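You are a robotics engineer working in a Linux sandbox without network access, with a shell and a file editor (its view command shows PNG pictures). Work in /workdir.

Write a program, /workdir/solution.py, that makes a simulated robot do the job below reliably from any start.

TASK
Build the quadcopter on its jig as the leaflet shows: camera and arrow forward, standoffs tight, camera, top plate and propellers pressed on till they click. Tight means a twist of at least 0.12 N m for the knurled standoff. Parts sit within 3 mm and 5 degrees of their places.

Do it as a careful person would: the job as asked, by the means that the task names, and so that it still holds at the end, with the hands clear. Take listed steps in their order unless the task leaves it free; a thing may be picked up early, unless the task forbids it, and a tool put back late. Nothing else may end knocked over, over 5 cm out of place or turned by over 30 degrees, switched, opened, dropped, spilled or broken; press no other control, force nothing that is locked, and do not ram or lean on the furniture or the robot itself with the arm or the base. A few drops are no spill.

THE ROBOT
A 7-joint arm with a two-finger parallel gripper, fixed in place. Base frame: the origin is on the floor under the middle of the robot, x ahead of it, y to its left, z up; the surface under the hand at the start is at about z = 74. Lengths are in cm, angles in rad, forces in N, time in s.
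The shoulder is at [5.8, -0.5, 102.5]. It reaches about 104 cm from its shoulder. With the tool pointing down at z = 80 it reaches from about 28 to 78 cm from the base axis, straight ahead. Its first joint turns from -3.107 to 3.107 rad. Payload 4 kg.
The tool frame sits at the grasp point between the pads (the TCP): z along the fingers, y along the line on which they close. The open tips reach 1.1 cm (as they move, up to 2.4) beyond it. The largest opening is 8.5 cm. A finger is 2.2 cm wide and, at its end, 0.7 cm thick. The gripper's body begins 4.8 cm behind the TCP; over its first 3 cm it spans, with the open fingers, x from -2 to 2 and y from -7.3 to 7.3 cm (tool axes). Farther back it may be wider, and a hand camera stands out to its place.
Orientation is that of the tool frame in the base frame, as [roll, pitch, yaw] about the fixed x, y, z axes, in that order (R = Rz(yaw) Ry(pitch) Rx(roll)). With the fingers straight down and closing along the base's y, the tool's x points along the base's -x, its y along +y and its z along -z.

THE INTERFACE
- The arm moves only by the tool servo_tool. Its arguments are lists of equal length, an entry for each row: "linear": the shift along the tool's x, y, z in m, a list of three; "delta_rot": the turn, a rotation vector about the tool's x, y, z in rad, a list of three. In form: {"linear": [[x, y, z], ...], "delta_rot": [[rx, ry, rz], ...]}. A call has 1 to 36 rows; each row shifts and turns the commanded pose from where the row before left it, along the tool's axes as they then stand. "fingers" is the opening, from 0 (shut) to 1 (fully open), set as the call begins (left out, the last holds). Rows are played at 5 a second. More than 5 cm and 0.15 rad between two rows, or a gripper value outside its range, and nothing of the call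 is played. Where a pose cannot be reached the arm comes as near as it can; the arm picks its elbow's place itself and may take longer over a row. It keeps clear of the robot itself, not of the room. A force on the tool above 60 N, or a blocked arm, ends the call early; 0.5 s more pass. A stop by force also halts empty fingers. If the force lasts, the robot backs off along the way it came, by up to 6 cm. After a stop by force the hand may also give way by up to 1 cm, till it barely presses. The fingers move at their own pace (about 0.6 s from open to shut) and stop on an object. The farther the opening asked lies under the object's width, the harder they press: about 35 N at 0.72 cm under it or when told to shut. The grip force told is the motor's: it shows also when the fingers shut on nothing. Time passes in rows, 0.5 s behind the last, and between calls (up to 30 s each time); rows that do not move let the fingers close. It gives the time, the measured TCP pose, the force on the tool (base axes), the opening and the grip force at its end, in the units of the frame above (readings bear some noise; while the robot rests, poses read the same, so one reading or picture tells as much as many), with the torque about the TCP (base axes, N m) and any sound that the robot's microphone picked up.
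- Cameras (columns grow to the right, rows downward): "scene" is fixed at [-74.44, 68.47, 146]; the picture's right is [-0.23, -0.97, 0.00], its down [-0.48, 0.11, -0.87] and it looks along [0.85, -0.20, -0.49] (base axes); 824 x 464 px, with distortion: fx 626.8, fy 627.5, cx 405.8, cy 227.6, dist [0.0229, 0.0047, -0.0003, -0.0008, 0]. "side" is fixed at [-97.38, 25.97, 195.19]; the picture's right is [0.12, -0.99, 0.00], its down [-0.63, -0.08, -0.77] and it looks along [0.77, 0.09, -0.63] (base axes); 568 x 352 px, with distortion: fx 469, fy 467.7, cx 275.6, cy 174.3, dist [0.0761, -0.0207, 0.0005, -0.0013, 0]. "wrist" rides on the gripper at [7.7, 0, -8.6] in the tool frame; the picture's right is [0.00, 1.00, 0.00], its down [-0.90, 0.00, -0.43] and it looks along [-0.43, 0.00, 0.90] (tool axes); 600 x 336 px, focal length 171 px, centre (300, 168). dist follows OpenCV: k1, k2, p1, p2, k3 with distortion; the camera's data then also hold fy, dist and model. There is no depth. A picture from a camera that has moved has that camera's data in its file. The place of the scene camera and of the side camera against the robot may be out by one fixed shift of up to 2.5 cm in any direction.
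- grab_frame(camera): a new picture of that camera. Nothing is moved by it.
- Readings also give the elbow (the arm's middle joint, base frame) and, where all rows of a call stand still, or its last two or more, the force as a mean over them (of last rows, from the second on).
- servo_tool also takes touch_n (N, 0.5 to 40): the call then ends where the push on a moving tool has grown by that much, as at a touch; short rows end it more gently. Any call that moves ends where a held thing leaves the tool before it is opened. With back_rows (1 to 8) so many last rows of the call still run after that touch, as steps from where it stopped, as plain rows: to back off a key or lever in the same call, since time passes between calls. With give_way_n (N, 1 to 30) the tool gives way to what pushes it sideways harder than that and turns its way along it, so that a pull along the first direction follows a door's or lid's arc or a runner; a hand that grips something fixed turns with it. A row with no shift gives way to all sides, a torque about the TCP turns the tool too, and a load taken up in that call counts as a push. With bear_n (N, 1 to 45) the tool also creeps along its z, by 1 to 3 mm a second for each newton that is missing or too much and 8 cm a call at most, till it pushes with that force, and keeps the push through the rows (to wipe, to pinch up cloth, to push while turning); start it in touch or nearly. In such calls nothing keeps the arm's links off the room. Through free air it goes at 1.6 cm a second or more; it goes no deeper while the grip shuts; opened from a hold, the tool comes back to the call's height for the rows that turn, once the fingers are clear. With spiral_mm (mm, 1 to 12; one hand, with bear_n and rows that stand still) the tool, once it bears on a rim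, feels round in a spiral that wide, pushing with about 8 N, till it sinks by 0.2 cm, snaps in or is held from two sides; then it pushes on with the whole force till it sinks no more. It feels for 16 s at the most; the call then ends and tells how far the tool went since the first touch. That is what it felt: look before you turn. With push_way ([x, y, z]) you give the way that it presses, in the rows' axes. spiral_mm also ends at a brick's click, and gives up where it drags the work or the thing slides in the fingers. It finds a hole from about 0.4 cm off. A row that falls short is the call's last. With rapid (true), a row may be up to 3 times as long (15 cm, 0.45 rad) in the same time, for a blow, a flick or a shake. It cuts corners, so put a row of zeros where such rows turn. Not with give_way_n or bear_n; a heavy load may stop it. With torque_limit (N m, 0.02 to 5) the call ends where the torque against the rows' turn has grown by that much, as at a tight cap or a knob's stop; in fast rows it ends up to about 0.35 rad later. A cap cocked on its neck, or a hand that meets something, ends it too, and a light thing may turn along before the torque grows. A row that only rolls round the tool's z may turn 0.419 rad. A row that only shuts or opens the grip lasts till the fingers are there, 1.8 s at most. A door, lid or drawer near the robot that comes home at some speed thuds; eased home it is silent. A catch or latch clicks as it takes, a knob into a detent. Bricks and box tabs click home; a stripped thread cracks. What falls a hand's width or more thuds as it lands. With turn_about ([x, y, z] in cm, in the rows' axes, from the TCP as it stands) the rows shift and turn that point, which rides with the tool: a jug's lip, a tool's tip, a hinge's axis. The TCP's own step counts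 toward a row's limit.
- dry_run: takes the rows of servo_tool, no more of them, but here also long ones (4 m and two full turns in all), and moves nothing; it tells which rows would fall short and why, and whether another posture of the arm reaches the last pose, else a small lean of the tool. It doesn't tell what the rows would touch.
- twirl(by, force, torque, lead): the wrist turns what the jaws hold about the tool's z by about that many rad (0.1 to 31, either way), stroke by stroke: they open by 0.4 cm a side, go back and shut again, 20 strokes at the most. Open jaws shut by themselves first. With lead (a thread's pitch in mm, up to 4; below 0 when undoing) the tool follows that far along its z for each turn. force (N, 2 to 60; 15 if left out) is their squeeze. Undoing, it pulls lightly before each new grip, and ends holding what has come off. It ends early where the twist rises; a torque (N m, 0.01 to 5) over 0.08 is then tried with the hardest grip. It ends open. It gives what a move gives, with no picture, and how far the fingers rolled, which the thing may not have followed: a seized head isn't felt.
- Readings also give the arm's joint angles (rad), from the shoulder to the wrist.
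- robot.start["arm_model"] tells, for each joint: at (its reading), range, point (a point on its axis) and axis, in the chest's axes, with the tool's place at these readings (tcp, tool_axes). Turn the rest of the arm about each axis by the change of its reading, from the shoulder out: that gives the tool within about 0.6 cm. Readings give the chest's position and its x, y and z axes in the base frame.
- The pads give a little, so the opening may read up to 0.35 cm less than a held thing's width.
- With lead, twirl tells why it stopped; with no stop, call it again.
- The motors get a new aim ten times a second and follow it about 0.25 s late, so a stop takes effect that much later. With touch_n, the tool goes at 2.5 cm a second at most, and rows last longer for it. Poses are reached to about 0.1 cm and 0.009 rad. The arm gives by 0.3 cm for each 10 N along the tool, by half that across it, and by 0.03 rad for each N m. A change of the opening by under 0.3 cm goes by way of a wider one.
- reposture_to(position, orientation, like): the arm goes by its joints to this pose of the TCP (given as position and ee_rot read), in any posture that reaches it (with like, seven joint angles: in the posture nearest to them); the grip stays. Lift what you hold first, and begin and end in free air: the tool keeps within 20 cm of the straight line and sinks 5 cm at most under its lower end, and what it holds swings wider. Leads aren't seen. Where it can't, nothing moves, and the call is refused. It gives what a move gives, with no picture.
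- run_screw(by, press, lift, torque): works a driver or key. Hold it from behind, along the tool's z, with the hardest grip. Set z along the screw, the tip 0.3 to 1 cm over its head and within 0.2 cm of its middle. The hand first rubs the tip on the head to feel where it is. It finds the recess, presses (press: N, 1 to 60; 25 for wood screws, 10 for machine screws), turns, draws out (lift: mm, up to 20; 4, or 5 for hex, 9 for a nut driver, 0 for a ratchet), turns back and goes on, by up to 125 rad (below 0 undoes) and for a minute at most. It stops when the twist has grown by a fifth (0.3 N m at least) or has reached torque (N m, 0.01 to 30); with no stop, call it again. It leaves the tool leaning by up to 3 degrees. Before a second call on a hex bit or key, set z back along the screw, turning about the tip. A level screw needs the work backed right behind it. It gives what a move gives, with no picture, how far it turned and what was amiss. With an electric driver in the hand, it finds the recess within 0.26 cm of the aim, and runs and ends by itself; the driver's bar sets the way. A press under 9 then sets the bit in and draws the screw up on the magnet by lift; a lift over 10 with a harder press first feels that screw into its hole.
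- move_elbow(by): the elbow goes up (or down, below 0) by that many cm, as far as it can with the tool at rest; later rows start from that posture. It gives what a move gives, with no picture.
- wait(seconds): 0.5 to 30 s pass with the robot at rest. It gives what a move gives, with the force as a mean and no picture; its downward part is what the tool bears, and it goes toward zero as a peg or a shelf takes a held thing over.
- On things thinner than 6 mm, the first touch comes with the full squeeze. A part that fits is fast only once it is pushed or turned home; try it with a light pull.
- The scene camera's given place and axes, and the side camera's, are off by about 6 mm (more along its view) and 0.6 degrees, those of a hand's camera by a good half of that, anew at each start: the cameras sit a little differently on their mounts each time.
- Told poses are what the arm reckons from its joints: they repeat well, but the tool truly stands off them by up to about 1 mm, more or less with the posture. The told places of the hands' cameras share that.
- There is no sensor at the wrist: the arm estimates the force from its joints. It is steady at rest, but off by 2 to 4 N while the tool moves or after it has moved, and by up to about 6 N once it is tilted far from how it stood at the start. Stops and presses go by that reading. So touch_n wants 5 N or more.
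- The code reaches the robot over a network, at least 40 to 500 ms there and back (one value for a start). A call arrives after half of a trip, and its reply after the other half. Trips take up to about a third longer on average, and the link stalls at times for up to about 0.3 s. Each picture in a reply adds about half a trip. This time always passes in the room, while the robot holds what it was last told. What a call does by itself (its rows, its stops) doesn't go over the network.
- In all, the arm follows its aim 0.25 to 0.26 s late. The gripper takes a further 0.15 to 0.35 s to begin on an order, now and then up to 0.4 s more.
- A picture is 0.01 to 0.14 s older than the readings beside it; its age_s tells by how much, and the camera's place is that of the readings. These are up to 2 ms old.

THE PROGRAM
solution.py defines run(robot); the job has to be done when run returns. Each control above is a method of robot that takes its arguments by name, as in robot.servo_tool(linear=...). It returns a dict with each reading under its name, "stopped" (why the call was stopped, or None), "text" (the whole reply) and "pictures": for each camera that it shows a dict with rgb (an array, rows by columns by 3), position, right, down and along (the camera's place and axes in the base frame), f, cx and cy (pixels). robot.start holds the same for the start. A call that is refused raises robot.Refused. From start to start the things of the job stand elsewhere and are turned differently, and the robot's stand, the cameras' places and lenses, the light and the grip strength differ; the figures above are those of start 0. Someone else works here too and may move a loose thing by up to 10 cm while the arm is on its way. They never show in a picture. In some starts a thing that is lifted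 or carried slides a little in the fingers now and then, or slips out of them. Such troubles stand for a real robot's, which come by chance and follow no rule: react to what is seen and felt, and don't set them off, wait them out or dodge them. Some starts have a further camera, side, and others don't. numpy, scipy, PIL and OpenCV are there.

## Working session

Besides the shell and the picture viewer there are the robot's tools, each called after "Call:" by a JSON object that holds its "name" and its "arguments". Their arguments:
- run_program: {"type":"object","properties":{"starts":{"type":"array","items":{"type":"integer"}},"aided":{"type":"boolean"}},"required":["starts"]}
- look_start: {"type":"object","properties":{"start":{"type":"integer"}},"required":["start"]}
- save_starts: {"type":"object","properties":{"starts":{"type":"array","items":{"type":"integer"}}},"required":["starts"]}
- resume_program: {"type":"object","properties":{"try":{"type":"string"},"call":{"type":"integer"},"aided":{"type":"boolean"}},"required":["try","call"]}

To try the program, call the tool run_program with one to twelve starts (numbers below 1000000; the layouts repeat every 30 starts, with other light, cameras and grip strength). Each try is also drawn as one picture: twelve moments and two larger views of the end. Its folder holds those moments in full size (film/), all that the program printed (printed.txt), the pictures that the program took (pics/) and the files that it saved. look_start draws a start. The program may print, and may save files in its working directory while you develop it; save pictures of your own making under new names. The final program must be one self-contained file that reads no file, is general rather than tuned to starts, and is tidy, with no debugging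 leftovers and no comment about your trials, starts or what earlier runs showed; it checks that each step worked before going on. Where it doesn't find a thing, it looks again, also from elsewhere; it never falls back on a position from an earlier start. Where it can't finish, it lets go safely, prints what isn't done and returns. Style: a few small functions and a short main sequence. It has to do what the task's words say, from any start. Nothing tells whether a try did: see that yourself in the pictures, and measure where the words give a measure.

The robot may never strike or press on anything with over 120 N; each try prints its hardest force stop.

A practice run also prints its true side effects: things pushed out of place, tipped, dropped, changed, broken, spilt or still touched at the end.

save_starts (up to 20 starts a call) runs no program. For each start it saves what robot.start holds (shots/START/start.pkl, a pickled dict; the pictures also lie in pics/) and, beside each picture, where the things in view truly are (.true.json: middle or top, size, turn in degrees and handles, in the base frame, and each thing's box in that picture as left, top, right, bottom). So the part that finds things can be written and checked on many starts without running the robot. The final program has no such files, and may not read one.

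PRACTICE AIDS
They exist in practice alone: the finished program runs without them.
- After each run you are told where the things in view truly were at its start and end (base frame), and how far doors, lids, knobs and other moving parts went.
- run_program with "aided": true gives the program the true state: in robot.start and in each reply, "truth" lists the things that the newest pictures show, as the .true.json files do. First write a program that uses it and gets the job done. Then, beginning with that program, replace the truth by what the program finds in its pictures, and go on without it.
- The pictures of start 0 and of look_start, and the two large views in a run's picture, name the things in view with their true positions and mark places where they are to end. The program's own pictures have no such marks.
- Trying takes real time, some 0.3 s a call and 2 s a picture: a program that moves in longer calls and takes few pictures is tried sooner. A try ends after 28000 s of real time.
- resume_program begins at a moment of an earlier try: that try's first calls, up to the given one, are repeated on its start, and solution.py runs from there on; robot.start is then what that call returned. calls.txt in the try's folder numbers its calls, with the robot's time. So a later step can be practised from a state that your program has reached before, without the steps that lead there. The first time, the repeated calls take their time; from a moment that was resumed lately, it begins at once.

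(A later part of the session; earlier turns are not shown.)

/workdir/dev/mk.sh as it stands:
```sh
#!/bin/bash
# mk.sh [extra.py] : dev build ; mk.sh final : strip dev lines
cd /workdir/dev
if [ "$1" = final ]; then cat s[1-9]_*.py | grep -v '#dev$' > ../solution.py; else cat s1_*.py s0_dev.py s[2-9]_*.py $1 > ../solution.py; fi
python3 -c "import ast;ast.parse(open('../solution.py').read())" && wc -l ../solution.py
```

```bash
cd /workdir/dev && cat s6_search.py s7_plan.py
```

```text
# ---------------------------------------------------------------- finding the parts

CHANCE = np.random.default_rng(0)
RACKS, LEAFLET, LEAFLET_ROOM = Shape(rack_pieces(), 0.4), Shape(leaflet_pieces(), 0.7), Shape(leaflet_room(), 1.5)
SHEET = Shape(sheet_pieces(30), 1.0)
BENCH_TOP = Shape([box((-46, 25), (-65, 65), (-1, 0), GREY)], 20)
SIGHTS = unit(np.random.default_rng(1).normal(size=(200, 3)))


class Thing:
    """A part, where it is believed to be. trust is the share of it that the pictures bear out."""

    def __init__(self, kind, T, trust=1.0):
        self.kind, self.shape, self.T, self.trust = kind, kind.shape, T, trust

    @property
    def middle(self):
        return place(self.T, self.shape.middle)

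    @property
    def cloud(self):
        return place(self.T, self.shape.cloud)

    def distance(self, points):
        return self.shape.depth(place(inv(self.T), np.atleast_2d(points)))


def bodies(things):
    return [(thing.shape, thing.T) for thing in things]


@lru_cache(None)
def patches(shape, count):
    """Some points of the skin, their normals, their paints and the area that each stands for from each of the SIGHTS."""
    painted = np.flatnonzero(shape.skin_paint != STEEL)
    index = painted[np.linspace(0, len(painted) - 1, count).astype(int)]
    points, paints = shape.skin[index], shape.skin_paint[index]
    eyes = shape.middle - 1000 * SIGHTS
    seen = [shape.cast(eye, unit(points - eye))[0] > norm(points - eye) - 0.3 for eye in eyes]
    worth = np.select([paints == DARK, paints == WHITE, paints == GOLD], [0.6, 0.6, 2.5], 1)
    area = np.float32(seen * worth * shape.pitch ** 2 * len(painted) / len(index))
    return np.float32(np.c_[points, np.ones(len(index))].T), np.float32(shape.facing[index].T), paints, area


def evidence(shape, poses, views, count=200):
    """For each pose, the area whose colours bear the shape out, and the share of the visible area that this is."""
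    points, facing, paints, areas = patches(shape, count)
    total, most = 0, 0
    for view in views:
        local = np.float32(inv(view.camera) @ poses)[:, :3]
        x, y, z = (local @ points).transpose(1, 0, 2)
        scale = np.float32(view.focal) / np.maximum(z, 1)
        column, row = (np.int32(a * scale + np.float32(c + 0.5)) for a, c in zip((x, y), view.centre))
        inside = (column > 0) & (column < view.size[0]) & (row > 0) & (row < view.size[1])
        codes = view.codes.ravel()[(row * view.size[0] + column) * inside] * inside
        sight = np.float32(np.einsum("nij,ni->nj", local[:, :, :3], unit(local @ np.r_[shape.middle, 1])))
        area = np.maximum(-sight @ facing, 0) * areas[(sight @ SIGHTS.T).argmax(1)] / len(views)
        total, most = total + (area * GAIN[paints, codes]).sum(1), most + (area * (codes > 0)).sum(1)
    return total, total / (most + 0.2)


def jittered(poses, pivot, spread):
    """Random neighbours of the poses. spread is along and about the base's axes."""
    steps = CHANCE.normal(size=(len(poses), 6)) * spread * CHANCE.uniform(0.2, 1, (len(poses), 1))
    result = poses.copy()
    result[:, :3, :3] = Rotation.from_rotvec(steps[:, 3:]).as_matrix() @ poses[:, :3, :3]
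    result[:, :3, 3] += steps[:, :3] + (poses - result)[:, :3, :3] @ pivot
    return result


def breed(poses, merit, pivot, spread, rounds=8):
    """The best pose that a few rounds of choosing and jittering give."""
    for k in range(rounds):
        best = poses[np.argsort(-merit(poses))[:max(40 - 6 * k, 8)]]
        poses = np.vstack([best, jittered(np.resize(best, (160, 4, 4)), pivot, np.array(spread) * 0.8 ** k)])
    return poses[merit(poses).argmax()]


def turned_at_random(count, yaw, tilt=0.0):
    turns = Rotation.from_rotvec(CHANCE.normal(size=(count, 3)) * [tilt, tilt, 0])
    poses = np.tile(np.eye(4), (count, 1, 1))
    poses[:, :3, :3] = (turns * Rotation.from_rotvec(CHANCE.uniform(-yaw, yaw, (count, 1)) * Z)).as_matrix()
    return poses


def find_leaflet(jig, views):
    poses = turned_at_random(1500, 0.6)
    poses[:, :2, 3] = CHANCE.uniform((-30, -25), (-12, 25), (len(poses), 2))
    T = breed(jig @ poses, lambda poses: evidence(LEAFLET, poses, views, 600)[1], np.zeros(3), (2, 3, 0, 0, 0, .1), 14)
    return fit(SHEET, T, views, (), (12, 8, 4), (1, 2, .001, .0001, .0001, .1))[0]


def sharpness(view, points):
    """How much a view's word counts at these points."""
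    ray = points - view.eye
    return (view.lookup(view.codes, points) > 0) * (20 * ray[..., 2] / (ray ** 2).sum(-1)) ** 4


def votes(views, points):
    """For each vivid paint, the share of the views that show it at these points."""
    total, weight = 0, 0.002
    for view in views:
        counts = sharpness(view, points)
        total, weight = total + counts * LIKE[:len(VIVID), view.lookup(view.codes, points)], weight + counts
    return total / weight


def seeds(shares, grid):
    """The points of the grid at which the views agree best on a paint."""
    shares = cv2.GaussianBlur(np.float32(shares), (0, 0), 0.7).reshape(grid.shape[:3])
    best = shares.max(2) + CHANCE.uniform(0, 0.01, shares.shape[:2])
    return [grid[row, column, shares[row, column].argmax()] for row, column in peaks(best, 7, 60) if best[row, column] > 0.3]


class Sighting(Thing):
    """A guess at a part, and what it is worth in the views."""

    def __init__(self, kind, T, views, floor):
        super().__init__(kind, T.copy())
        self.rest = kind.rests[(kind.rests[:, 2, :3] @ T[2, :3]).argmax()]
        self.views, self.floor, self.support = views, floor, None
        self.weigh()

    def search(self, seed):
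        """Go to where the colours round the seed are explained best."""
        poses = turned_at_random(600, np.pi, 0.1) @ self.rest
        points = CHANCE.choice(self.shape.skin[self.shape.skin_paint == self.kind.paint], len(poses))
        poses[:, :3, 3] = seed - np.einsum("nij,nj->ni", poses[:, :3, :3], points)
        self.T = breed(poses, self.merit, self.shape.middle, (.7, .7, .4, .15, .15, .25), 6)
        if self.kind.squarish:
            poses = np.array([self.polished(self.T @ yawed(quarter)) for quarter in QUARTERS])
            self.T = poses[self.merit(poses).argmax()]
        self.weigh()
        return self

    def polished(self, T):
        spread = .4, .4, .4, .12, .12, .15
        return breed(np.vstack([T[None], jittered(np.tile(T, (80, 1, 1)), self.shape.middle, spread)]), self.merit,
                     self.shape.middle, spread, 3)

    def merit(self, poses):
        """Resting poses that explain much count most. Poses that reach into the bench are lifted out of it."""
        lift = (poses[:, 2, :3] @ self.shape.corners.T).min(1) + poses[:, 2, 3] - self.floor
        poses[:, 2, 3] -= np.minimum(lift, 0)
        area, share = evidence(self.shape, poses, self.views)
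        tilt = np.arccos(np.clip(poses[:, 2, :3] @ self.rest[2, :3], -1, 1))
        return area * abs(share) * (1 - 0.3 * np.minimum(tilt, 1) - 0.03 * np.clip(lift, 0, 3) - 0.2 * (self.rest[2, 2] < 1))

    def weigh(self):
        self.worth = self.merit(self.T[None])[0] * (0.4 + (0.7 if self.support is None else self.support))
        self.area, self.trust = (float(a[0]) for a in evidence(self.shape, self.T[None], self.views))

    def sharpen(self, others):
        """Fit the edges."""
        self.T, self.support = fit(self.shape, self.polished(self.T), self.views, others, (4, 3, 2), (.5, .5, .5, .2, .2, .2))
        self.weigh()


def best_views(views, point):
    return sorted(views, key=lambda view: -sharpness(view, point))[:4]


def detect(wanted, views, jig, low, high, others=(), expected=(), cell=0.5):
    """The parts between two corners of the jig's frame, no more of a kind than are wanted.
    What one part explains is not counted for the next."""
    grid = place(jig, np.stack(np.meshgrid(np.arange(low[0], high[0], cell), np.arange(low[1], high[1], cell),
                                           np.arange(0.5, high[2], 1.1)), -1))
    found, wanted = [], Counter(wanted)
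    for paint, shares in zip(VIVID, votes(views, grid)):
        rivals = [Sighting(t.kind, t.T, best_views(views, t.middle), jig[2, 3]) for t in expected if t.kind.paint == paint]
        for seed in seeds(shares, grid):
            near = best_views(views, seed)
            if any(thing.distance(seed) < 0.3 for thing in found) or votes(near, seed)[paint] < 0.25:
                continue
            for kind in (kind for kind in +wanted if kind.paint == paint):
                for rest in kind.rests:
                    if not any(r.kind is kind and r.trust > 0.8 and r.distance(seed) < 0.7 for r in rivals):
                        rivals.append(Sighting(kind, rest, near, jig[2, 3]).search(seed))
        while rivals := [r for r in rivals if wanted[r.kind] and r.trust > 0.25 and r.area > 0.15 * r.kind.area]:
            best = max(rivals, key=lambda r: r.worth)
            if best.support is None:
                best.sharpen([*others, *bodies(found)])
                note('  ?', best.kind.name, fp(inv(jig) @ best.T), 'area %.1f of %.1f trust %.2f sup %.2f' % (best.area, best.kind.area, best.trust, best.support)) if VERBOSE else 0  #dev
                continue
            rivals.remove(best)
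            if best.support > 0.15:
                found.append(Thing(best.kind, best.T, best.trust * best.support))
                wanted[best.kind] -= 1
                for view in views:
                    view.disregard(bodies([best]))
                for rival in rivals:
                    rival.weigh()
    return found


# ---------------------------------------------------------------- planning

CARRY = 9.5
PLAY = 0.9
STEEPEST = 1.0


def posture_cost(T):
    """How awkward these poses of the tool are for the arm; inf where it can't take them."""
    up, ahead = -T[..., :3, 2], T[..., :3, 0]
    wrist = T[..., :3, 3] + WRIST * up - SHOULDER
    span, azimuth = norm(wrist), np.arctan2(wrist[..., 1], wrist[..., 0])
    droop = np.arccos(np.clip((span ** 2 + FOREARM ** 2 - UPPER_ARM ** 2) / (2 * span * FOREARM), -1, 1))
    pitch = np.arcsin(wrist[..., 2] / span) - droop
    bend = -np.cos(pitch) * (up[..., 0] * np.cos(azimuth) + up[..., 1] * np.sin(azimuth)) - np.sin(pitch) * up[..., 2]
    level = ahead - ahead[..., 2:] / (1.000001 + up[..., 2:]) * (up + Z)
    roll = abs(wrap(np.arctan2(level[..., 1], level[..., 0]) - azimuth))
    lean = np.arccos(np.clip(up[..., 2], -1, 1))
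    able = (span > NEAREST) & (span < FARTHEST) & (bend > -0.35) & (roll < 2.8) & (lean < STEEPEST + 0.15)
    return np.where(able, lean + 0.4 * ramp(span, FARTHEST - 3, FARTHEST) + 0.5 * ramp(roll, 2, 2.8), np.inf)


def within_reach(T):
    """The pose, shifted toward or away from the shoulder if need be."""
    wrist = place(T, -WRIST * Z) - SHOULDER
    near, far = (np.sqrt(max(span ** 2 - wrist[2] ** 2, 400)) for span in (NEAREST, FARTHEST))
    radius = norm(wrist[:2])
    return shifted(T, wrist * [1, 1, 0] * (np.clip(radius, near, far) / radius - 1))


def lowest(T, corners):
    return (T[..., 2, :3] @ corners.T).min(-1) + T[..., 2, 3]


def hull_of(width):
    return hand_shape(round(min(width, 8.5), 1))


def clearance(T, width, cloud):
    """The gap between the hand and the points that it does not pass over."""
    hull = hull_of(width)
    local = place(inv(T), cloud[cloud[:, 2] > lowest(T, hull.corners) - 0.02])
    return hull.depth(local[(abs(local[:, :2]) < 11).all(1)]).min(initial=9)


def crowding(T, width, cloud):
    """The cost of working the fingers here; inf where they would hit something."""
    room = min(clearance(T, width + PLAY, cloud), clearance(T, width, cloud))
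    return np.inf if room < 0.08 else 1.5 * ramp(room, 0.7, 0) ** 2


def setting_down(kind, held, width):
    """The most upright way to put a held part on the bench, as its pose over the bench's level; None if there is none."""
    for rest in kind.rests:
        tool = rest @ inv(held)
        lean = swing(-tool[:3, 2], Z)
        excess = max(norm(lean) - STEEPEST, 0)
        T = pose(turn=unit(lean) * excess) @ rest
        T = shifted(T, -lowest(T, kind.shape.corners) * Z)
        if excess < kind.steady + 0.06 and lowest(T @ inv(held), hull_of(width).corners) > -0.08:
            return T, tilt_of(rest) + 0.5 * excess
    return None, np.inf


class Grip:
    """A pose of the tool in a part's frame."""

    def __init__(self, kind, T, width, cost):
        self.kind, self.pose, self.width = kind, T, width
        self.lean = np.arccos(np.clip(-T[2, 2], -1, 1))
        blind = T[:2, 0] @ T[:2, 3] > 5
        self.cost = cost + 0.3 * blind

    @cached_property
    def extra(self):
        """What it costs if the grip can't stand the part upright; inf if the hand would hit the part itself."""
        cloud = self.kind.shape.cloud
        if min(hull_of(self.width + play).depth(place(inv(self.pose), cloud)).min() for play in (0.3, PLAY)) < 0.03:
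            return np.inf
        return 2 * setting_down(self.kind, inv(self.pose), self.width)[1]


@lru_cache(None)
def pad_poses(width, height, steep):
    """Poses of the tool on a handle, leaning about the line of closing, each with what it costs."""
    line, poses = np.linspace(0.01, height, 12)[:, None] * Z, []
    for flip, lean in product((0, np.pi), np.arange(-9, 10) * np.pi / 18):
        T = yawed(flip) @ DOWN @ pose(turn=lean * Y)
        low = -np.sign(T[2, 0] + 1e-9)
        corner, inward = (1.1 * low, 0, reach_of_tips(width)), -low * np.sign(T[0, 0])
        aslant = steep and abs(lean) > 0.6
        offsets = (.9, .6, .3, -.3, -.6) if aslant else [max(0.3, 1.1 - 1.7 * abs(lean))] * int(abs(lean) < 0.9)
        for offset, level in product(offsets, (-.4, 0, .2, .4, .6)[1 - aslant:]):
            G = pose((-inward * offset, 0, level * height)) @ T @ inv(pose(corner))
            on_pad = place(inv(G), line)
            share = np.mean((abs(on_pad[:, 0]) < 1.11) & (on_pad[:, 2] < corner[2]))
            if share > 0.3:
                poses.append((G, 0.5 * abs(lean) + 3 * (1 - share) ** 2 + 0.2 * abs(level)))
    return poses


@lru_cache(None)
def grips_of(kind):
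    return [Grip(kind, frame @ G, width, cost + more) for frame, width, height, cost in kind.handles
            for G, more in pad_poses(width, height, len(kind.rests) > 1)]


Plan = namedtuple("Plan", "grip seat cost")


def choose_grip(thing, cloud, floor, failures, seats=None):
    """The cheapest grip on the thing. With seats, only one that also works at one of them."""
    limit = 0.01 if thing.kind is STANDOFF else 0.36
    grips = [grip for grip in grips_of(thing.kind) if seats is None or grip.lean < limit]
    poses = np.array([grip.pose for grip in grips])
    tools = thing.T @ poses
    costs = [grip.cost for grip in grips] + posture_cost(tools) + 0.1 * posture_cost(shifted(tools, 3 * Z))
    for T in failures:
        costs += 1.2 * (norm(tools[:, :3, 3] - T[:3, 3]) < 1.5) * (abs(tools[:, :3, 1] @ T[:3, 1]) > 0.95)
    there = np.zeros((1, len(grips)))
    if seats is not None:
        there = posture_cost(seats[:, None] @ poses) + posture_cost(shifted(seats[:, None] @ poses, 3 * Z))
    near = cloud[norm(cloud - thing.middle) < 40]
    best = Plan(None, None, np.inf)
    for i in np.argsort(costs + there.min(0)):
        grip = grips[i]
        if costs[i] + there[:, i].min() >= best.cost:
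            break
        if lowest(tools[i], hull_of(grip.width).corners) < floor or costs[i] + grip.extra >= best.cost:
            continue
        cost = costs[i] + grip.extra + crowding(tools[i], grip.width, near)
        for k in np.argsort(there[:, i]):
            if cost + there[k, i] < best.cost:
                seat = None if seats is None else seats[k]
                total = cost + there[k, i] + (0 if seat is None else crowding(seat @ grip.pose, grip.width, cloud))
                if total < best.cost:
                    best = Plan(grip, seat, total)
    return best


def overhang(upper, lower):
    """How many points of one thing lie over the other."""
    if norm(upper.middle - lower.middle) > upper.shape.radius + lower.shape.radius:
        return 0
    eye, points = place(inv(lower.T), lower.middle + 1000 * Z), place(inv(lower.T), upper.cloud)
    distance = lower.shape.cast(eye, unit(points - eye))[0]
    return np.sum(np.isfinite(distance) & (distance > norm(points - eye)))


class Bench:
    """What is known of the bench: the jig, the leaflet, the loose parts and the fitted ones."""

    def __init__(self, jig, leaflet):
        self.jig, self.leaflet, self.floor = jig, leaflet, jig[2, 3]
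        self.loose, self.built, self.failures = [], [], []
        self.fixed = [(JIG, jig), (RACKS, jig)]
        self.fixed_cloud = np.vstack([place(T, shape.cloud) for shape, T in [*self.fixed, (LEAFLET_ROOM, leaflet)]])
        self.airframe = [Thing(kind, jig @ seat) for kind, seat in STEPS]

    def bodies(self, without=None):
        return self.fixed + bodies(thing for thing in self.built + self.loose if thing is not without)

    def cloud(self, things):
        return np.vstack([self.fixed_cloud, *(thing.cloud for thing in self.built + things)])

    def others(self, thing):
        return [other for other in self.loose if other is not thing]

    def wanted(self):
        return Counter(kind for kind, _ in STEPS) - Counter(thing.kind for thing in self.built)

    def update(self, views, point=None, radius=65):
        """Find the loose parts anew, all of them or those round a point."""
        middle = np.zeros(2) if point is None else place(inv(self.jig), point)[:2]
        low, high = np.maximum(middle - radius, (-32, -64)), np.minimum(middle + radius, (25, 64))
        near = [thing for thing in self.loose if abs(place(inv(self.jig), thing.middle)[:2] - middle).max() < radius]
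        far = [thing for thing in self.loose if thing not in near]
        for view in views:
            view.confine([(BENCH_TOP, self.jig)])
            view.disregard([(LEAFLET_ROOM, self.leaflet), *bodies(self.built + far)])
        fresh = detect(self.wanted(), views, self.jig, low, (*high, 8 if self.built else 4),
                       self.fixed + bodies(self.built + far), near)
        ranked = sorted(fresh + far, key=lambda thing: -thing.trust - 0.25 * (thing in fresh))
        self.loose = [thing for kind, count in self.wanted().items() for thing in [t for t in ranked if t.kind is kind][:count]]
        return [thing for thing in fresh if thing in self.loose]

    def lying_on(self, thing):
        return [other for other in self.others(thing) if overhang(other, thing) > max(3, overhang(thing, other))]

    def in_the_way(self, seat):
        """The loose parts that are on the jig or close to a seat."""
        def on_jig(thing):
            return abs(place(inv(self.jig), thing.cloud)[:, :2]).max(1).min() < 9.5

        return [thing for thing in self.loose if on_jig(thing) or seat.distance(thing.cloud).min() < 1]

    def room(self, cell=0.5):
        """A function that tells how far points are from anything that a part should not be put on."""
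        origin, free = np.array([-25, -66]), np.zeros((104, 264), np.uint8)

        def cells(points):
            index = np.int32((place(inv(self.jig), points)[..., :2] - origin) / cell)
            return tuple(np.moveaxis(np.clip(index, 0, np.array(free.shape) - 1), -1, 0))

        free[14:98, 6:-6] = 1
        free[cells(self.cloud(self.loose + self.airframe))] = 0
        distance = cv2.distanceTransform(cv2.erode(free, np.ones((2, 2))), cv2.DIST_L2, 3) * cell
        return lambda points: distance[cells(points)]

    def free_spot(self, load, width, start, avoid):
        """A pose on the bare bench for the held part, from which it is easy to take again."""
        room, rest = self.room(), setting_down(load.kind, load.T, width)[0]
        rest = load.kind.rests[0] if rest is None else rest
        spots = place(self.jig, np.array(list(product(np.arange(-16, 23, 1.0), np.arange(-60, 60, 1.0), [0]))))
        away = norm((spots - SHOULDER)[:, :2])
        spots = spots[(room(spots) > 1.5) & (away > 32) & (away < 66)]
        poses = turned_at_random(6000, np.pi) @ shifted(rest, -place(rest, load.shape.middle) * [1, 1, 0])
        poses[:, :3, 3] += CHANCE.choice(spots, len(poses))
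        rim = thinned(load.shape.cloud, 1.5)
        gaps = room(np.einsum("nij,mj->nmi", poses[:, :3, :3], rim) + poses[:, None, :3, 3]).min(1)
        tools = poses @ inv(load.T)
        costs = (posture_cost(tools) + 0.1 * posture_cost(shifted(tools, 8 * Z)) + 3 * ramp(gaps, 4, 0) ** 2
                 + 0.008 * norm(tools[:, :3, 3] - start) + ramp(norm((poses[:, :3, 3] - SHOULDER)[:, :2]), 64, 72))
        for point in avoid:
            costs += 2 * (norm(poses[:, :3, 3] - point) < 8)
        cloud = self.cloud(self.loose)
        order = [i for i in np.argsort(costs) if gaps[i] > 0.4][:25]
        return poses[min(order, key=lambda i: costs[i] + min(crowding(tools[i], width, cloud), 9))]
```

```bash
cd /workdir/dev && cat s8_act.py s9_main.py lib.py
```

```text
# ---------------------------------------------------------------- handling parts

class Trouble(Exception):
    """A step went otherwise than planned."""


class Worker:
    """The hand at the bench. `load` is the part in the fingers, posed in the tool's frame."""

    def __init__(self, hand, bench):
        self.hand, self.bench, self.load, self.grip_width = hand, bench, None, 0

    # -------- moving

    def corners(self):
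        own = np.vstack([hull_of(width).corners for width in (self.hand.width, 1.5)])
        return own if self.load is None else np.vstack([own, place(self.load.T, self.load.shape.corners)])

    def raised(self, T, level=CARRY, way=Z):
        """The pose, drawn back along a way till the hand and its load are above a level."""
        return shifted(T, way / way[2] * max(0, self.bench.floor + level - lowest(T, self.corners())))

    def clears_leaflet(self, T):
        points = np.vstack([self.corners(), hull_of(8.5).cloud])
        return LEAFLET_ROOM.depth(place(inv(self.bench.leaflet) @ T, points)).min() > 0.5

    def forward(self, T):
        """The pose, brought toward the robot till it is level with the jig."""
        return shifted(T, self.bench.jig[:3, 0] * max(0, -place(inv(self.bench.jig), T[:3, 3])[0]))

    def route(self, *stops):
        return [within_reach(self.raised(T)) for A, B in zip(stops, stops[1:]) for T in between(A, B, 4.2, 0.135)]

    def travel(self, goal, **options):
        """Rise to the carrying level and go over the goal, round the leaflet."""
        A, B = (within_reach(self.raised(T)) for T in (self.hand.aim, goal))
        for via in ([], [self.forward(A)], [self.forward(B)], [self.forward(A), self.forward(B)]):
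            path = self.route(A, *via, B)
            if all(map(self.clears_leaflet, path[:-1])):
                break
        if not self.hand.go(A, *path, step=4.9, **options):
            self.check_load()
            note('travel short', extra(self.hand), self.hand.joints.round(2))  #dev
            self.hand.unfold(self.raised(self.forward(B), 20))
            self.move(self.raised(B, 20), B)

    def move(self, *goals, **options):
        if not self.hand.go(*goals, **options):
            self.check_load()
            raise Trouble(f"the arm stopped: {self.hand.stopped}")

    def feel(self, goal, step, force=7):
        """Go toward the goal till something is touched. Tells how far it still is."""
        self.hand.go(goal, step=step, touch_n=force)
        self.check_load()
        return norm((self.hand.tool - goal)[:3, 3])

    def check_load(self):
        if self.load and ("left the tool" in (self.hand.stopped or "") or self.hand.width < 0.5 * self.grip_width):
            raise Trouble("the part slipped out")

    # -------- looking

    def look(self):
        return self.hand.look((BENCH, self.bench.jig))

    def views_of(self, point, level=CARRY, offsets=((1.5, 5.5), (3.5, -5.5))):
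        """Pictures of a point from some places above it."""
        away = (point - SHOULDER) * [1, 1, 0]
        roll = np.clip(wrap(lean_and_heading(self.hand.aim)[1] - bearing(self.hand.aim)), -1.6, 1.6)
        lean = np.interp(norm(away), (22, 32, 62, 90), (-.25, 0, 0, .7)) * np.cross(unit(away), Z)
        T = tool_pose(point, np.arctan2(away[1], away[0]) + roll, lean)
        views = []
        for x, y in offsets:
            goal = within_reach(self.raised(T @ pose((-x, y, 0)), level, -T[:3, 2]))
            while not self.clears_leaflet(goal):
                goal = shifted(goal, self.bench.leaflet[:3, 0])
            self.travel(goal, fingers=1)
            views.append(self.look())
        return views

    def look_round(self, point):
        note('look round', place(inv(self.bench.jig), point).round(1))  #dev
        self.bench.update(self.views_of(point, 16, ((-6, 8), (10, 0), (-6, -8))), point, 18)

    def survey(self):
        self.travel(over(45, bearing(self.hand.aim), self.bench.floor + 21, 1.57), fingers=1)
        self.bench.update(survey(self.hand, self.bench.jig))
        report(self.bench)  #dev

    def examine(self, thing):
        """The part as close views show it, or None if it isn't there."""
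        views = self.views_of(thing.middle)
        fresh = [t for t in self.bench.update(views, thing.middle, 9) if t.kind is thing.kind]
        found = min(fresh, key=lambda t: norm(t.middle - thing.middle), default=None)
        if found:
            found.views = views
            self.refit(found)
        else:
            self.look_round(thing.middle)
        return found

    def refit(self, thing):
        """Fit the part to its views, upright if they allow it."""
        others = self.bench.bodies(thing)
        T, share = fit(thing.shape, thing.T, thing.views, others, (4, 2, 2), (.5, .5, .5, .2, .2, .2))
        if tilt_of(T) < 0.15:
            level = nudged(T, np.r_[0, 0, 0, swing(T[:3, 2], Z)], place(T, thing.shape.middle))
            level, its_share = fit(thing.shape, level, thing.views, others, (2, 2), (.5, .5, .5, 1e-4, 1e-4, .2))
            if its_share > share - 0.02:
                T = level
        thing.T = shifted(T, Z * max(0, self.bench.floor - lowest(T, thing.shape.corners)))
        note(' fit', thing.kind.name, fp(inv(self.bench.jig) @ thing.T), 'sup %.2f' % share, off_truth(thing))  #dev

    def refit_load(self):
        """See how the part sits in the fingers."""
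        view, tool, load = self.look(), self.hand.tool, self.load
        slack, others = (.5, .15, .5, .04, .2, .08), self.bench.bodies()
        T, share = fit(load.shape, tool @ load.T, [view], others, (6, 4, 3, 2, 2), slack, axes=tool[:3, :3])
        if share < 0.55:
            def merit(poses):
                area, part = evidence(load.shape, tool @ poses, [view])
                return area * abs(part)

            pivot, spread = place(inv(load.T), reach_of_tips(self.grip_width) * Z), (.6, .03, .6, .01, .25, .02)
            start = tool @ breed(jittered(np.tile(load.T, (400, 1, 1)), pivot, spread), merit, pivot, spread)
            other = fit(load.shape, start, [view], others, (4, 3, 2, 2), slack, axes=tool[:3, :3])
            T, share = other if other[1] > share + 0.08 else (T, share)
        note(' held', fm(gap(inv(tool) @ T, load.T, load.shape.middle)), 'sup %.2f w %.2f' % (share, self.hand.width), off_truth(Thing(load.kind, T)))  #dev
        if share < 0.25:
            raise Trouble("the part is not seen in the fingers")
        load.T = inv(tool) @ T

    # -------- taking and putting down

    def pick(self, thing, grip):
        hand, goal = self.hand, thing.T @ grip.pose
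        back = -goal[:3, 2]
        self.travel(self.raised(goal, CARRY, back), fingers=min(1, (grip.width + PLAY) / 8.5))
        top = thing.cloud[:, 2].max() - self.bench.floor
        self.move(self.raised(shifted(goal, 3 * back), top + 0.5, back), step=2.5)
        view = self.look()
        if evidence(thing.shape, thing.T[None], [view])[1][0] < 0.15:
            raise Trouble("the part has moved")
        thing.views.append(view)
        self.refit(thing)
        thing.views, goal = [], thing.T @ grip.pose
        self.bench.failures.append(goal)
        self.move(shifted(goal, back * ((hand.aim - goal)[:3, 3] @ back)))
        if self.feel(shifted(goal, 0.4 * back), 0.5, 8) > 0.3 or self.feel(goal, 0.2, 9) > 0.3:
            raise Trouble("the fingers met something")
        hand.open(0, 3)
        note(' shut', '%.2f of %.2f' % (hand.width, grip.width), hand.force.round(0))  #dev
        if not -0.5 < hand.width - grip.width < 0.35:
            hand.open(max(hand.width, grip.width) + PLAY)
            raise Trouble("the grip has the wrong width")
        self.bench.loose.remove(thing)
        self.load, self.grip_width = Thing(thing.kind, inv(hand.tool) @ thing.T), grip.width
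        if self.feel(shifted(hand.aim, 1.5 * Z), 0.5, 20) > 0.5:
            self.let_go()
            raise Trouble("the part is caught")
        self.travel(hand.aim)
        self.refit_load()
        self.bench.failures.pop()

    def let_go(self):
        """Open the fingers a little and draw them back. Gives the part as it was left."""
        thing, self.load = Thing(self.load.kind, self.hand.tool @ self.load.T, 0.6), None
        self.hand.open(self.grip_width + PLAY, 2)
        self.withdraw()
        return thing

    def withdraw(self):
        back = -self.hand.aim[:3, 2]
        self.hand.go(shifted(self.hand.aim, 2 * back), step=1)
        self.hand.go(within_reach(self.raised(self.hand.aim, CARRY, back)))

    def put_aside(self, look=True):
        """Stand the held part upright on a free spot."""
        tried = []
        while True:
            spot = self.bench.free_spot(self.load, self.grip_width, self.hand.aim[:3, 3], tried)
            tried.append(spot[:3, 3])
            self.travel(spot @ inv(self.load.T))
            if look:
                self.refit_load()
            goal = self.raised(spot @ inv(self.load.T), -0.02)
            self.move(shifted(goal, 3 * Z), step=2.5)
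            if (self.feel(shifted(goal, 0.5 * Z), 0.5) < 0.3 and self.feel(shifted(goal, -0.12 * Z), 0.15) < 0.5) or len(tried) > 2:
                note(' aside', fp(inv(self.bench.jig) @ spot), fm(gap(self.hand.tool @ self.load.T, spot, np.zeros(3))), self.hand.force.round(0))  #dev
                return self.bench.loose.append(self.let_go())
            note(' spot taken', fp(inv(self.bench.jig) @ spot), extra(self.hand))  #dev

    def recover(self):
        """Get the hand free and empty, and see what lies under it."""
        point = self.hand.tool[:3, 3] * [1, 1, 0] + (self.bench.floor + 1) * Z
        try:
            self.check_load()
            if self.load:
                return self.put_aside(look=False)
        except Trouble:
            point = self.hand.tool[:3, 3] * [1, 1, 0] + (self.bench.floor + 1) * Z
        if self.load:
            self.let_go()
        self.withdraw()
        self.look_round(point)

    # -------- fitting

    def height(self, seat):
        return (self.hand.tool @ self.load.T)[2, 3] - seat[2, 3]

    def bear(self, force, rows, **options):
        """Push down with a force, then ease off."""
        hand = self.hand
        hand.play([hand.aim] * rows, bear_n=force, push_way=(-hand.aim[2, :3]).tolist(), **options)
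        text, hand.aim = hand.text, shifted(hand.tool, -0.03 * max(hand.force[2], 0) * Z)
        note(' bear', force, options, hand.force.round(0), extra(hand))  #dev
        self.check_load()
        hand.play([shifted(hand.aim, 0.03 * max(hand.force[2] - 4, 0) * Z)])
        return text

    def thread(self, seat):
        """Bring the held part down over its studs, pins or socket."""
        kind = self.load.kind
        low = kind.stop
        for attempt in range(3):
            self.move(shifted(seat, (kind.entry + 0.8) * Z) @ inv(self.load.T), step=2.5)
            self.refit_load()
            goal = seat @ inv(self.load.T)
            if tilt_of(goal @ DOWN) > (0.12 if kind is STANDOFF else 0.5) or clearance(goal, self.grip_width, self.bench.cloud([])) < 0:
                raise Trouble("the part has shifted in the fingers")
            self.move(shifted(goal, (kind.entry + 0.4) * Z))
            self.feel(shifted(goal, -0.12 * Z), 0.25)
            note(' down', fm(gap(self.hand.tool @ self.load.T, seat, np.zeros(3))), self.hand.force.round(0), extra(self.hand))  #dev
            if self.height(seat) > low:
                self.bear(10, 3, spiral_mm=3)
                note(' after', fm(gap(self.hand.tool @ self.load.T, seat, np.zeros(3))))  #dev
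            if self.height(seat) <= low:
                return
        raise Trouble("the part does not go on")

    def click(self, seat):
        for force in (self.load.kind.press, 1.4 * self.load.kind.press):
            text = self.bear(force, 8)
            note(' pressed', fm(gap(self.hand.tool @ self.load.T, seat, np.zeros(3))))  #dev
            if "click" in text:
                return

    def tighten(self, seat):
        hand = self.hand
        for _ in range(5):
            hand.read(hand.robot.twirl(by=12, force=15, torque=0.2, lead=0.8))
            hand.aim = hand.tool
            note(' twirl', fm(gap(self.hand.tool @ self.load.T, seat, np.zeros(3)))[:22], extra(hand))  #dev
            if "twist" in hand.text:
                return

    def install(self, seat):
        self.travel(seat @ inv(self.load.T))
        self.thread(seat)
        if self.load.kind.press:
            self.click(seat)
        if self.load.kind is STANDOFF:
            self.tighten(seat)
        thing = Thing(self.let_go().kind, seat)
        view = self.look()
        T, share = fit(thing.shape, seat, [view], self.bench.bodies(), (5, 3, 2), (.3, .3, .3, .1, .1, .1))
        note(' end', fm(gap(T, seat, thing.shape.middle)), 'sup %.2f col %.2f' % (share, evidence(thing.shape, seat[None], [view])[1][0]), off_truth(thing))  #dev
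        self.bench.built.append(thing)


# ---------------------------------------------------------------- the job

def survey(hand, jig):
    """Pictures of the whole bench from two arcs."""
    ahead, views = bearing(jig @ DOWN), []
    for radius, z, roll, sweep in ((52, 21, 1.57, np.linspace(1.1, -1.1, 9)), (60, 25, 0, np.linspace(-1, 1, 6))):
        for azimuth in ahead + sweep:
            start = bearing(hand.aim)
            hand.go(*(over(radius, a, jig[2, 3] + z, roll) for a in np.linspace(start, azimuth, 2 + int(abs(azimuth - start) / 0.4))[1:]))
            views.append(hand.look((BENCH, jig)))
    return views


def nearest(worker, kind):
    """A loose part of the kind. If none is known, the bench is searched again."""
    bench = worker.bench
    if not any(thing.kind is kind for thing in bench.loose):
        worker.survey()
    return min((thing for thing in bench.loose if thing.kind is kind), default=None,
               key=lambda thing: 50 * len(bench.lying_on(thing)) + norm(thing.middle - bench.jig[:3, 3]))


def advance(worker, thing, seat=None, depth=0):
    """One move toward fitting a part: move what hinders it, stand it where it can be taken straight, or fit it."""
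    bench = worker.bench
    thing = worker.examine(thing)
    if thing is None:
        return
    hindering = bench.lying_on(thing)
    if hindering and depth < 3:
        note(' covered by', hindering[0].kind.name)  #dev
        return advance(worker, hindering[0], None, depth + 1)
    cloud = bench.cloud(bench.others(thing))
    plan = choose_grip(thing, cloud, bench.floor, bench.failures)
    if plan.grip is None:
        grip = choose_grip(thing, bench.cloud([]), bench.floor, bench.failures).grip
        if grip is None or depth > 2:
            raise Trouble("no way to take the part")
        note(' hemmed in')  #dev
        closest = min(bench.others(thing), key=lambda t: clearance(thing.T @ grip.pose, grip.width + PLAY, t.cloud))
        return advance(worker, closest, None, depth + 1)
    if seat:
        direct = choose_grip(thing, cloud, bench.floor, bench.failures, seat.T @ np.array([yawed(a) for a in thing.kind.turns]))
        plan = direct if direct.cost < plan.cost + 1.5 + 0.5 * worker.tries else plan
    note(' plan', 'aside' if plan.seat is None else 'direct', 'at %.1f %.1f %.1f' % tuple(plan.grip.pose[:3, 3]), 'w %.1f lean %.0f cost %.2f' % (plan.grip.width, np.degrees(plan.grip.lean), plan.cost))  #dev
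    worker.pick(thing, plan.grip)
    if plan.seat is None:
        worker.put_aside()
    else:
        worker.install(plan.seat)


def fit_part(worker, seat):
    """Tells whether the part got onto its seat."""
    bench, count = worker.bench, len(worker.bench.built)
    note('==', seat.kind.name, 't %.0f cpu %.0f' % (worker.hand.time, _tm.process_time()))  #dev
    for worker.tries in range(16):
        try:
            thing = nearest(worker, seat.kind)
            hindering = [other for other in bench.in_the_way(seat) if other is not thing]
            if hindering:
                advance(worker, hindering[0])
            elif thing:
                advance(worker, thing, seat)
        except Trouble as trouble:
            note('!!', trouble, extra(worker.hand))  #dev
            worker.recover()
        if len(bench.built) > count:
            return True
    return False


def run(robot):
    hand = Hand(robot)
    jig, views = locate_jig(hand)
    if jig is None:
        return print("Nothing is built: the jig was not found.")
    views = views[1:] + survey(hand, jig)
    worker = Worker(hand, Bench(jig, find_leaflet(jig, views)))
    worker.bench.update(views)
    del views
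    report(worker.bench)  #dev
    for number, seat in enumerate(worker.bench.airframe):
        if not fit_part(worker, seat):
            print("Not fitted:", ", ".join(kind.name for kind, _ in STEPS[number:]))
            break
    worker.travel(over(40, bearing(jig @ DOWN), jig[2, 3] + 25, 0), fingers=1)
    finish(worker)  #dev
import sys,glob,os,pickle,json,time; sys.path.insert(0,'/workdir/dev')
from u import sheet,gain,truth,P
for f in ['s1_shapes.py','s0_dev.py']+sorted(os.path.basename(f) for f in glob.glob('/workdir/dev/s[2-9]_*.py')): exec(compile(open('/workdir/dev/'+f).read(),f,'exec'))
np.set_printoptions(precision=2,suppress=True,linewidth=200)
def rd(run,start=None): return sorted(glob.glob(f'/workdir/runs/{run}*'+(f'_start{start}' if start is not None else '')))[-1]
def raw(d,n):
    p,tool,w,m,tr=pickle.load(open(f'{d}/v{n:03d}.pkl','rb')); p['rgb']=cv2.imdecode(p['rgb'],1); return p,tool,w,m,tr
def lv(d,n,mount=None,bench=None):
    p,tool,w,m,tr=raw(d,n); v=View(p,tool,w,m if mount is None else mount,bench); v.truth=tr; v.n=n; return v
def pics(d,ns,cols=4,box=(150,40,450,280),fx=1.5,path='/tmp/a.png'):
    L=[]
    for n in ns:
        im=np.ascontiguousarray(gain(raw(d,n)[0]['rgb'],1.35)[box[1]:box[3],box[0]:box[2]]); cv2.putText(im,str(n),(3,14),0,.5,(255,0,255),1); L.append(im)
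    sheet(L,cols,path,fx)
NAMES={'antenna top plate':TOP,'blue motor arm':ARMS[0],'red motor arm':ARMS[1],'blue propeller':PROPELLERS[0],'red propeller':PROPELLERS[1],'blue speed controller board':CONTROLLER,'clamp plate':CLAMP,'green flight controller board':FLIGHT,'knurled standoff':STANDOFF,'orange nose camera':CAMERA,'studded bottom plate':BOTTOM}
KINDS=list(NAMES.values())
def draw(v,bs,fx=2,g=1.25,col=(0,255,0)):
    im=cv2.resize(gain(v.rgb,g),None,fx=fx,fy=fx,interpolation=cv2.INTER_CUBIC)
    for sh,T in bs:
        idx=outline(sh,T,v,[])[0]
        for p in v.pixels(place(T,sh.edge[idx])): im[int((p[1]+.5)*fx),int((p[0]+.5)*fx)]=col
    return im
def mosaic(V,J,things,c=.2,extra=()):
    x,y=np.meshgrid(np.arange(-32,28,c),np.arange(-62,62,c),indexing='ij'); G=place(J,np.dstack([x,y,0*x+.7]))
    acc=np.zeros(x.shape+(3,)); W=np.zeros(x.shape)
    for v in V:
        w=v.lookup(v.open,G)/(norm(G-v.eye)/(v.eye[2]-74))**24; acc+=v.colours(v.pixels(G))*w[...,None]; W+=w
    im=np.uint8(np.clip(acc/(W[...,None]+1e-30)*170,0,255)); px=lambda p:np.int32(((place(inv(J),p)[...,:2]+[32,62])/c)[...,::-1])
    for sh,T in [(t.shape,t.T) for t in things]+list(extra):
        for cs,_ in sh.pieces: cv2.polylines(im,[cv2.convexHull(px(place(T,cs)))],True,(0,255,0),1)
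    for t in things: cv2.putText(im,'%s%.0f'%(t.kind.name.split()[-1][:1]+t.kind.name[:2],t.trust*100),tuple(map(int,px(t.middle)+[8,-8])),0,.4,(255,0,255),1)
    return im
PAL=np.array([[255,0,0],[0,80,255],[0,200,0],[255,128,0],[0,0,0],[255,230,0]],float)
def classes(v):
    L=LIKE[:6][:,v.codes]; im=np.einsum('phw,pc->hwc',L,PAL)+(1-L.sum(0).clip(0,1))[...,None]*190; im[v.codes==0]=(255,180,255); return np.uint8(im.clip(0,255))
def zoom(v,c,r,im=None,size=230):
    p=v.pixels(np.array(c,float)); h=r*v.focal/((c-v.eye)@v.camera[:3,2]); k=size/2/h
    im=np.uint8(np.clip(v.rgb/v.white*170,0,255)) if im is None else im; f=im.shape[0]/v.rgb.shape[0]
    return cv2.warpAffine(im,np.array([[k/f,0,size/2-k*p[0]+(k/f-k)*.5],[0,k/f,size/2-k*p[1]+(k/f-k)*.5]]),(size,size),flags=cv2.INTER_LINEAR)
```

```bash
cd /workdir/dev && ./mk.sh && free -m && nproc && ls ../runs | tail -5 && df -h /workdir | tail -1
```

```text
1603 ../solution.py
               total        used        free      shared  buff/cache   available
Mem:            3984         358        3587          13         259        3626
Swap:              0           0           0
2
010_start5
010_start6
010_start7
010_start8
010_start9
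/dev/vda        252G  2.1G   80G   3% /
```

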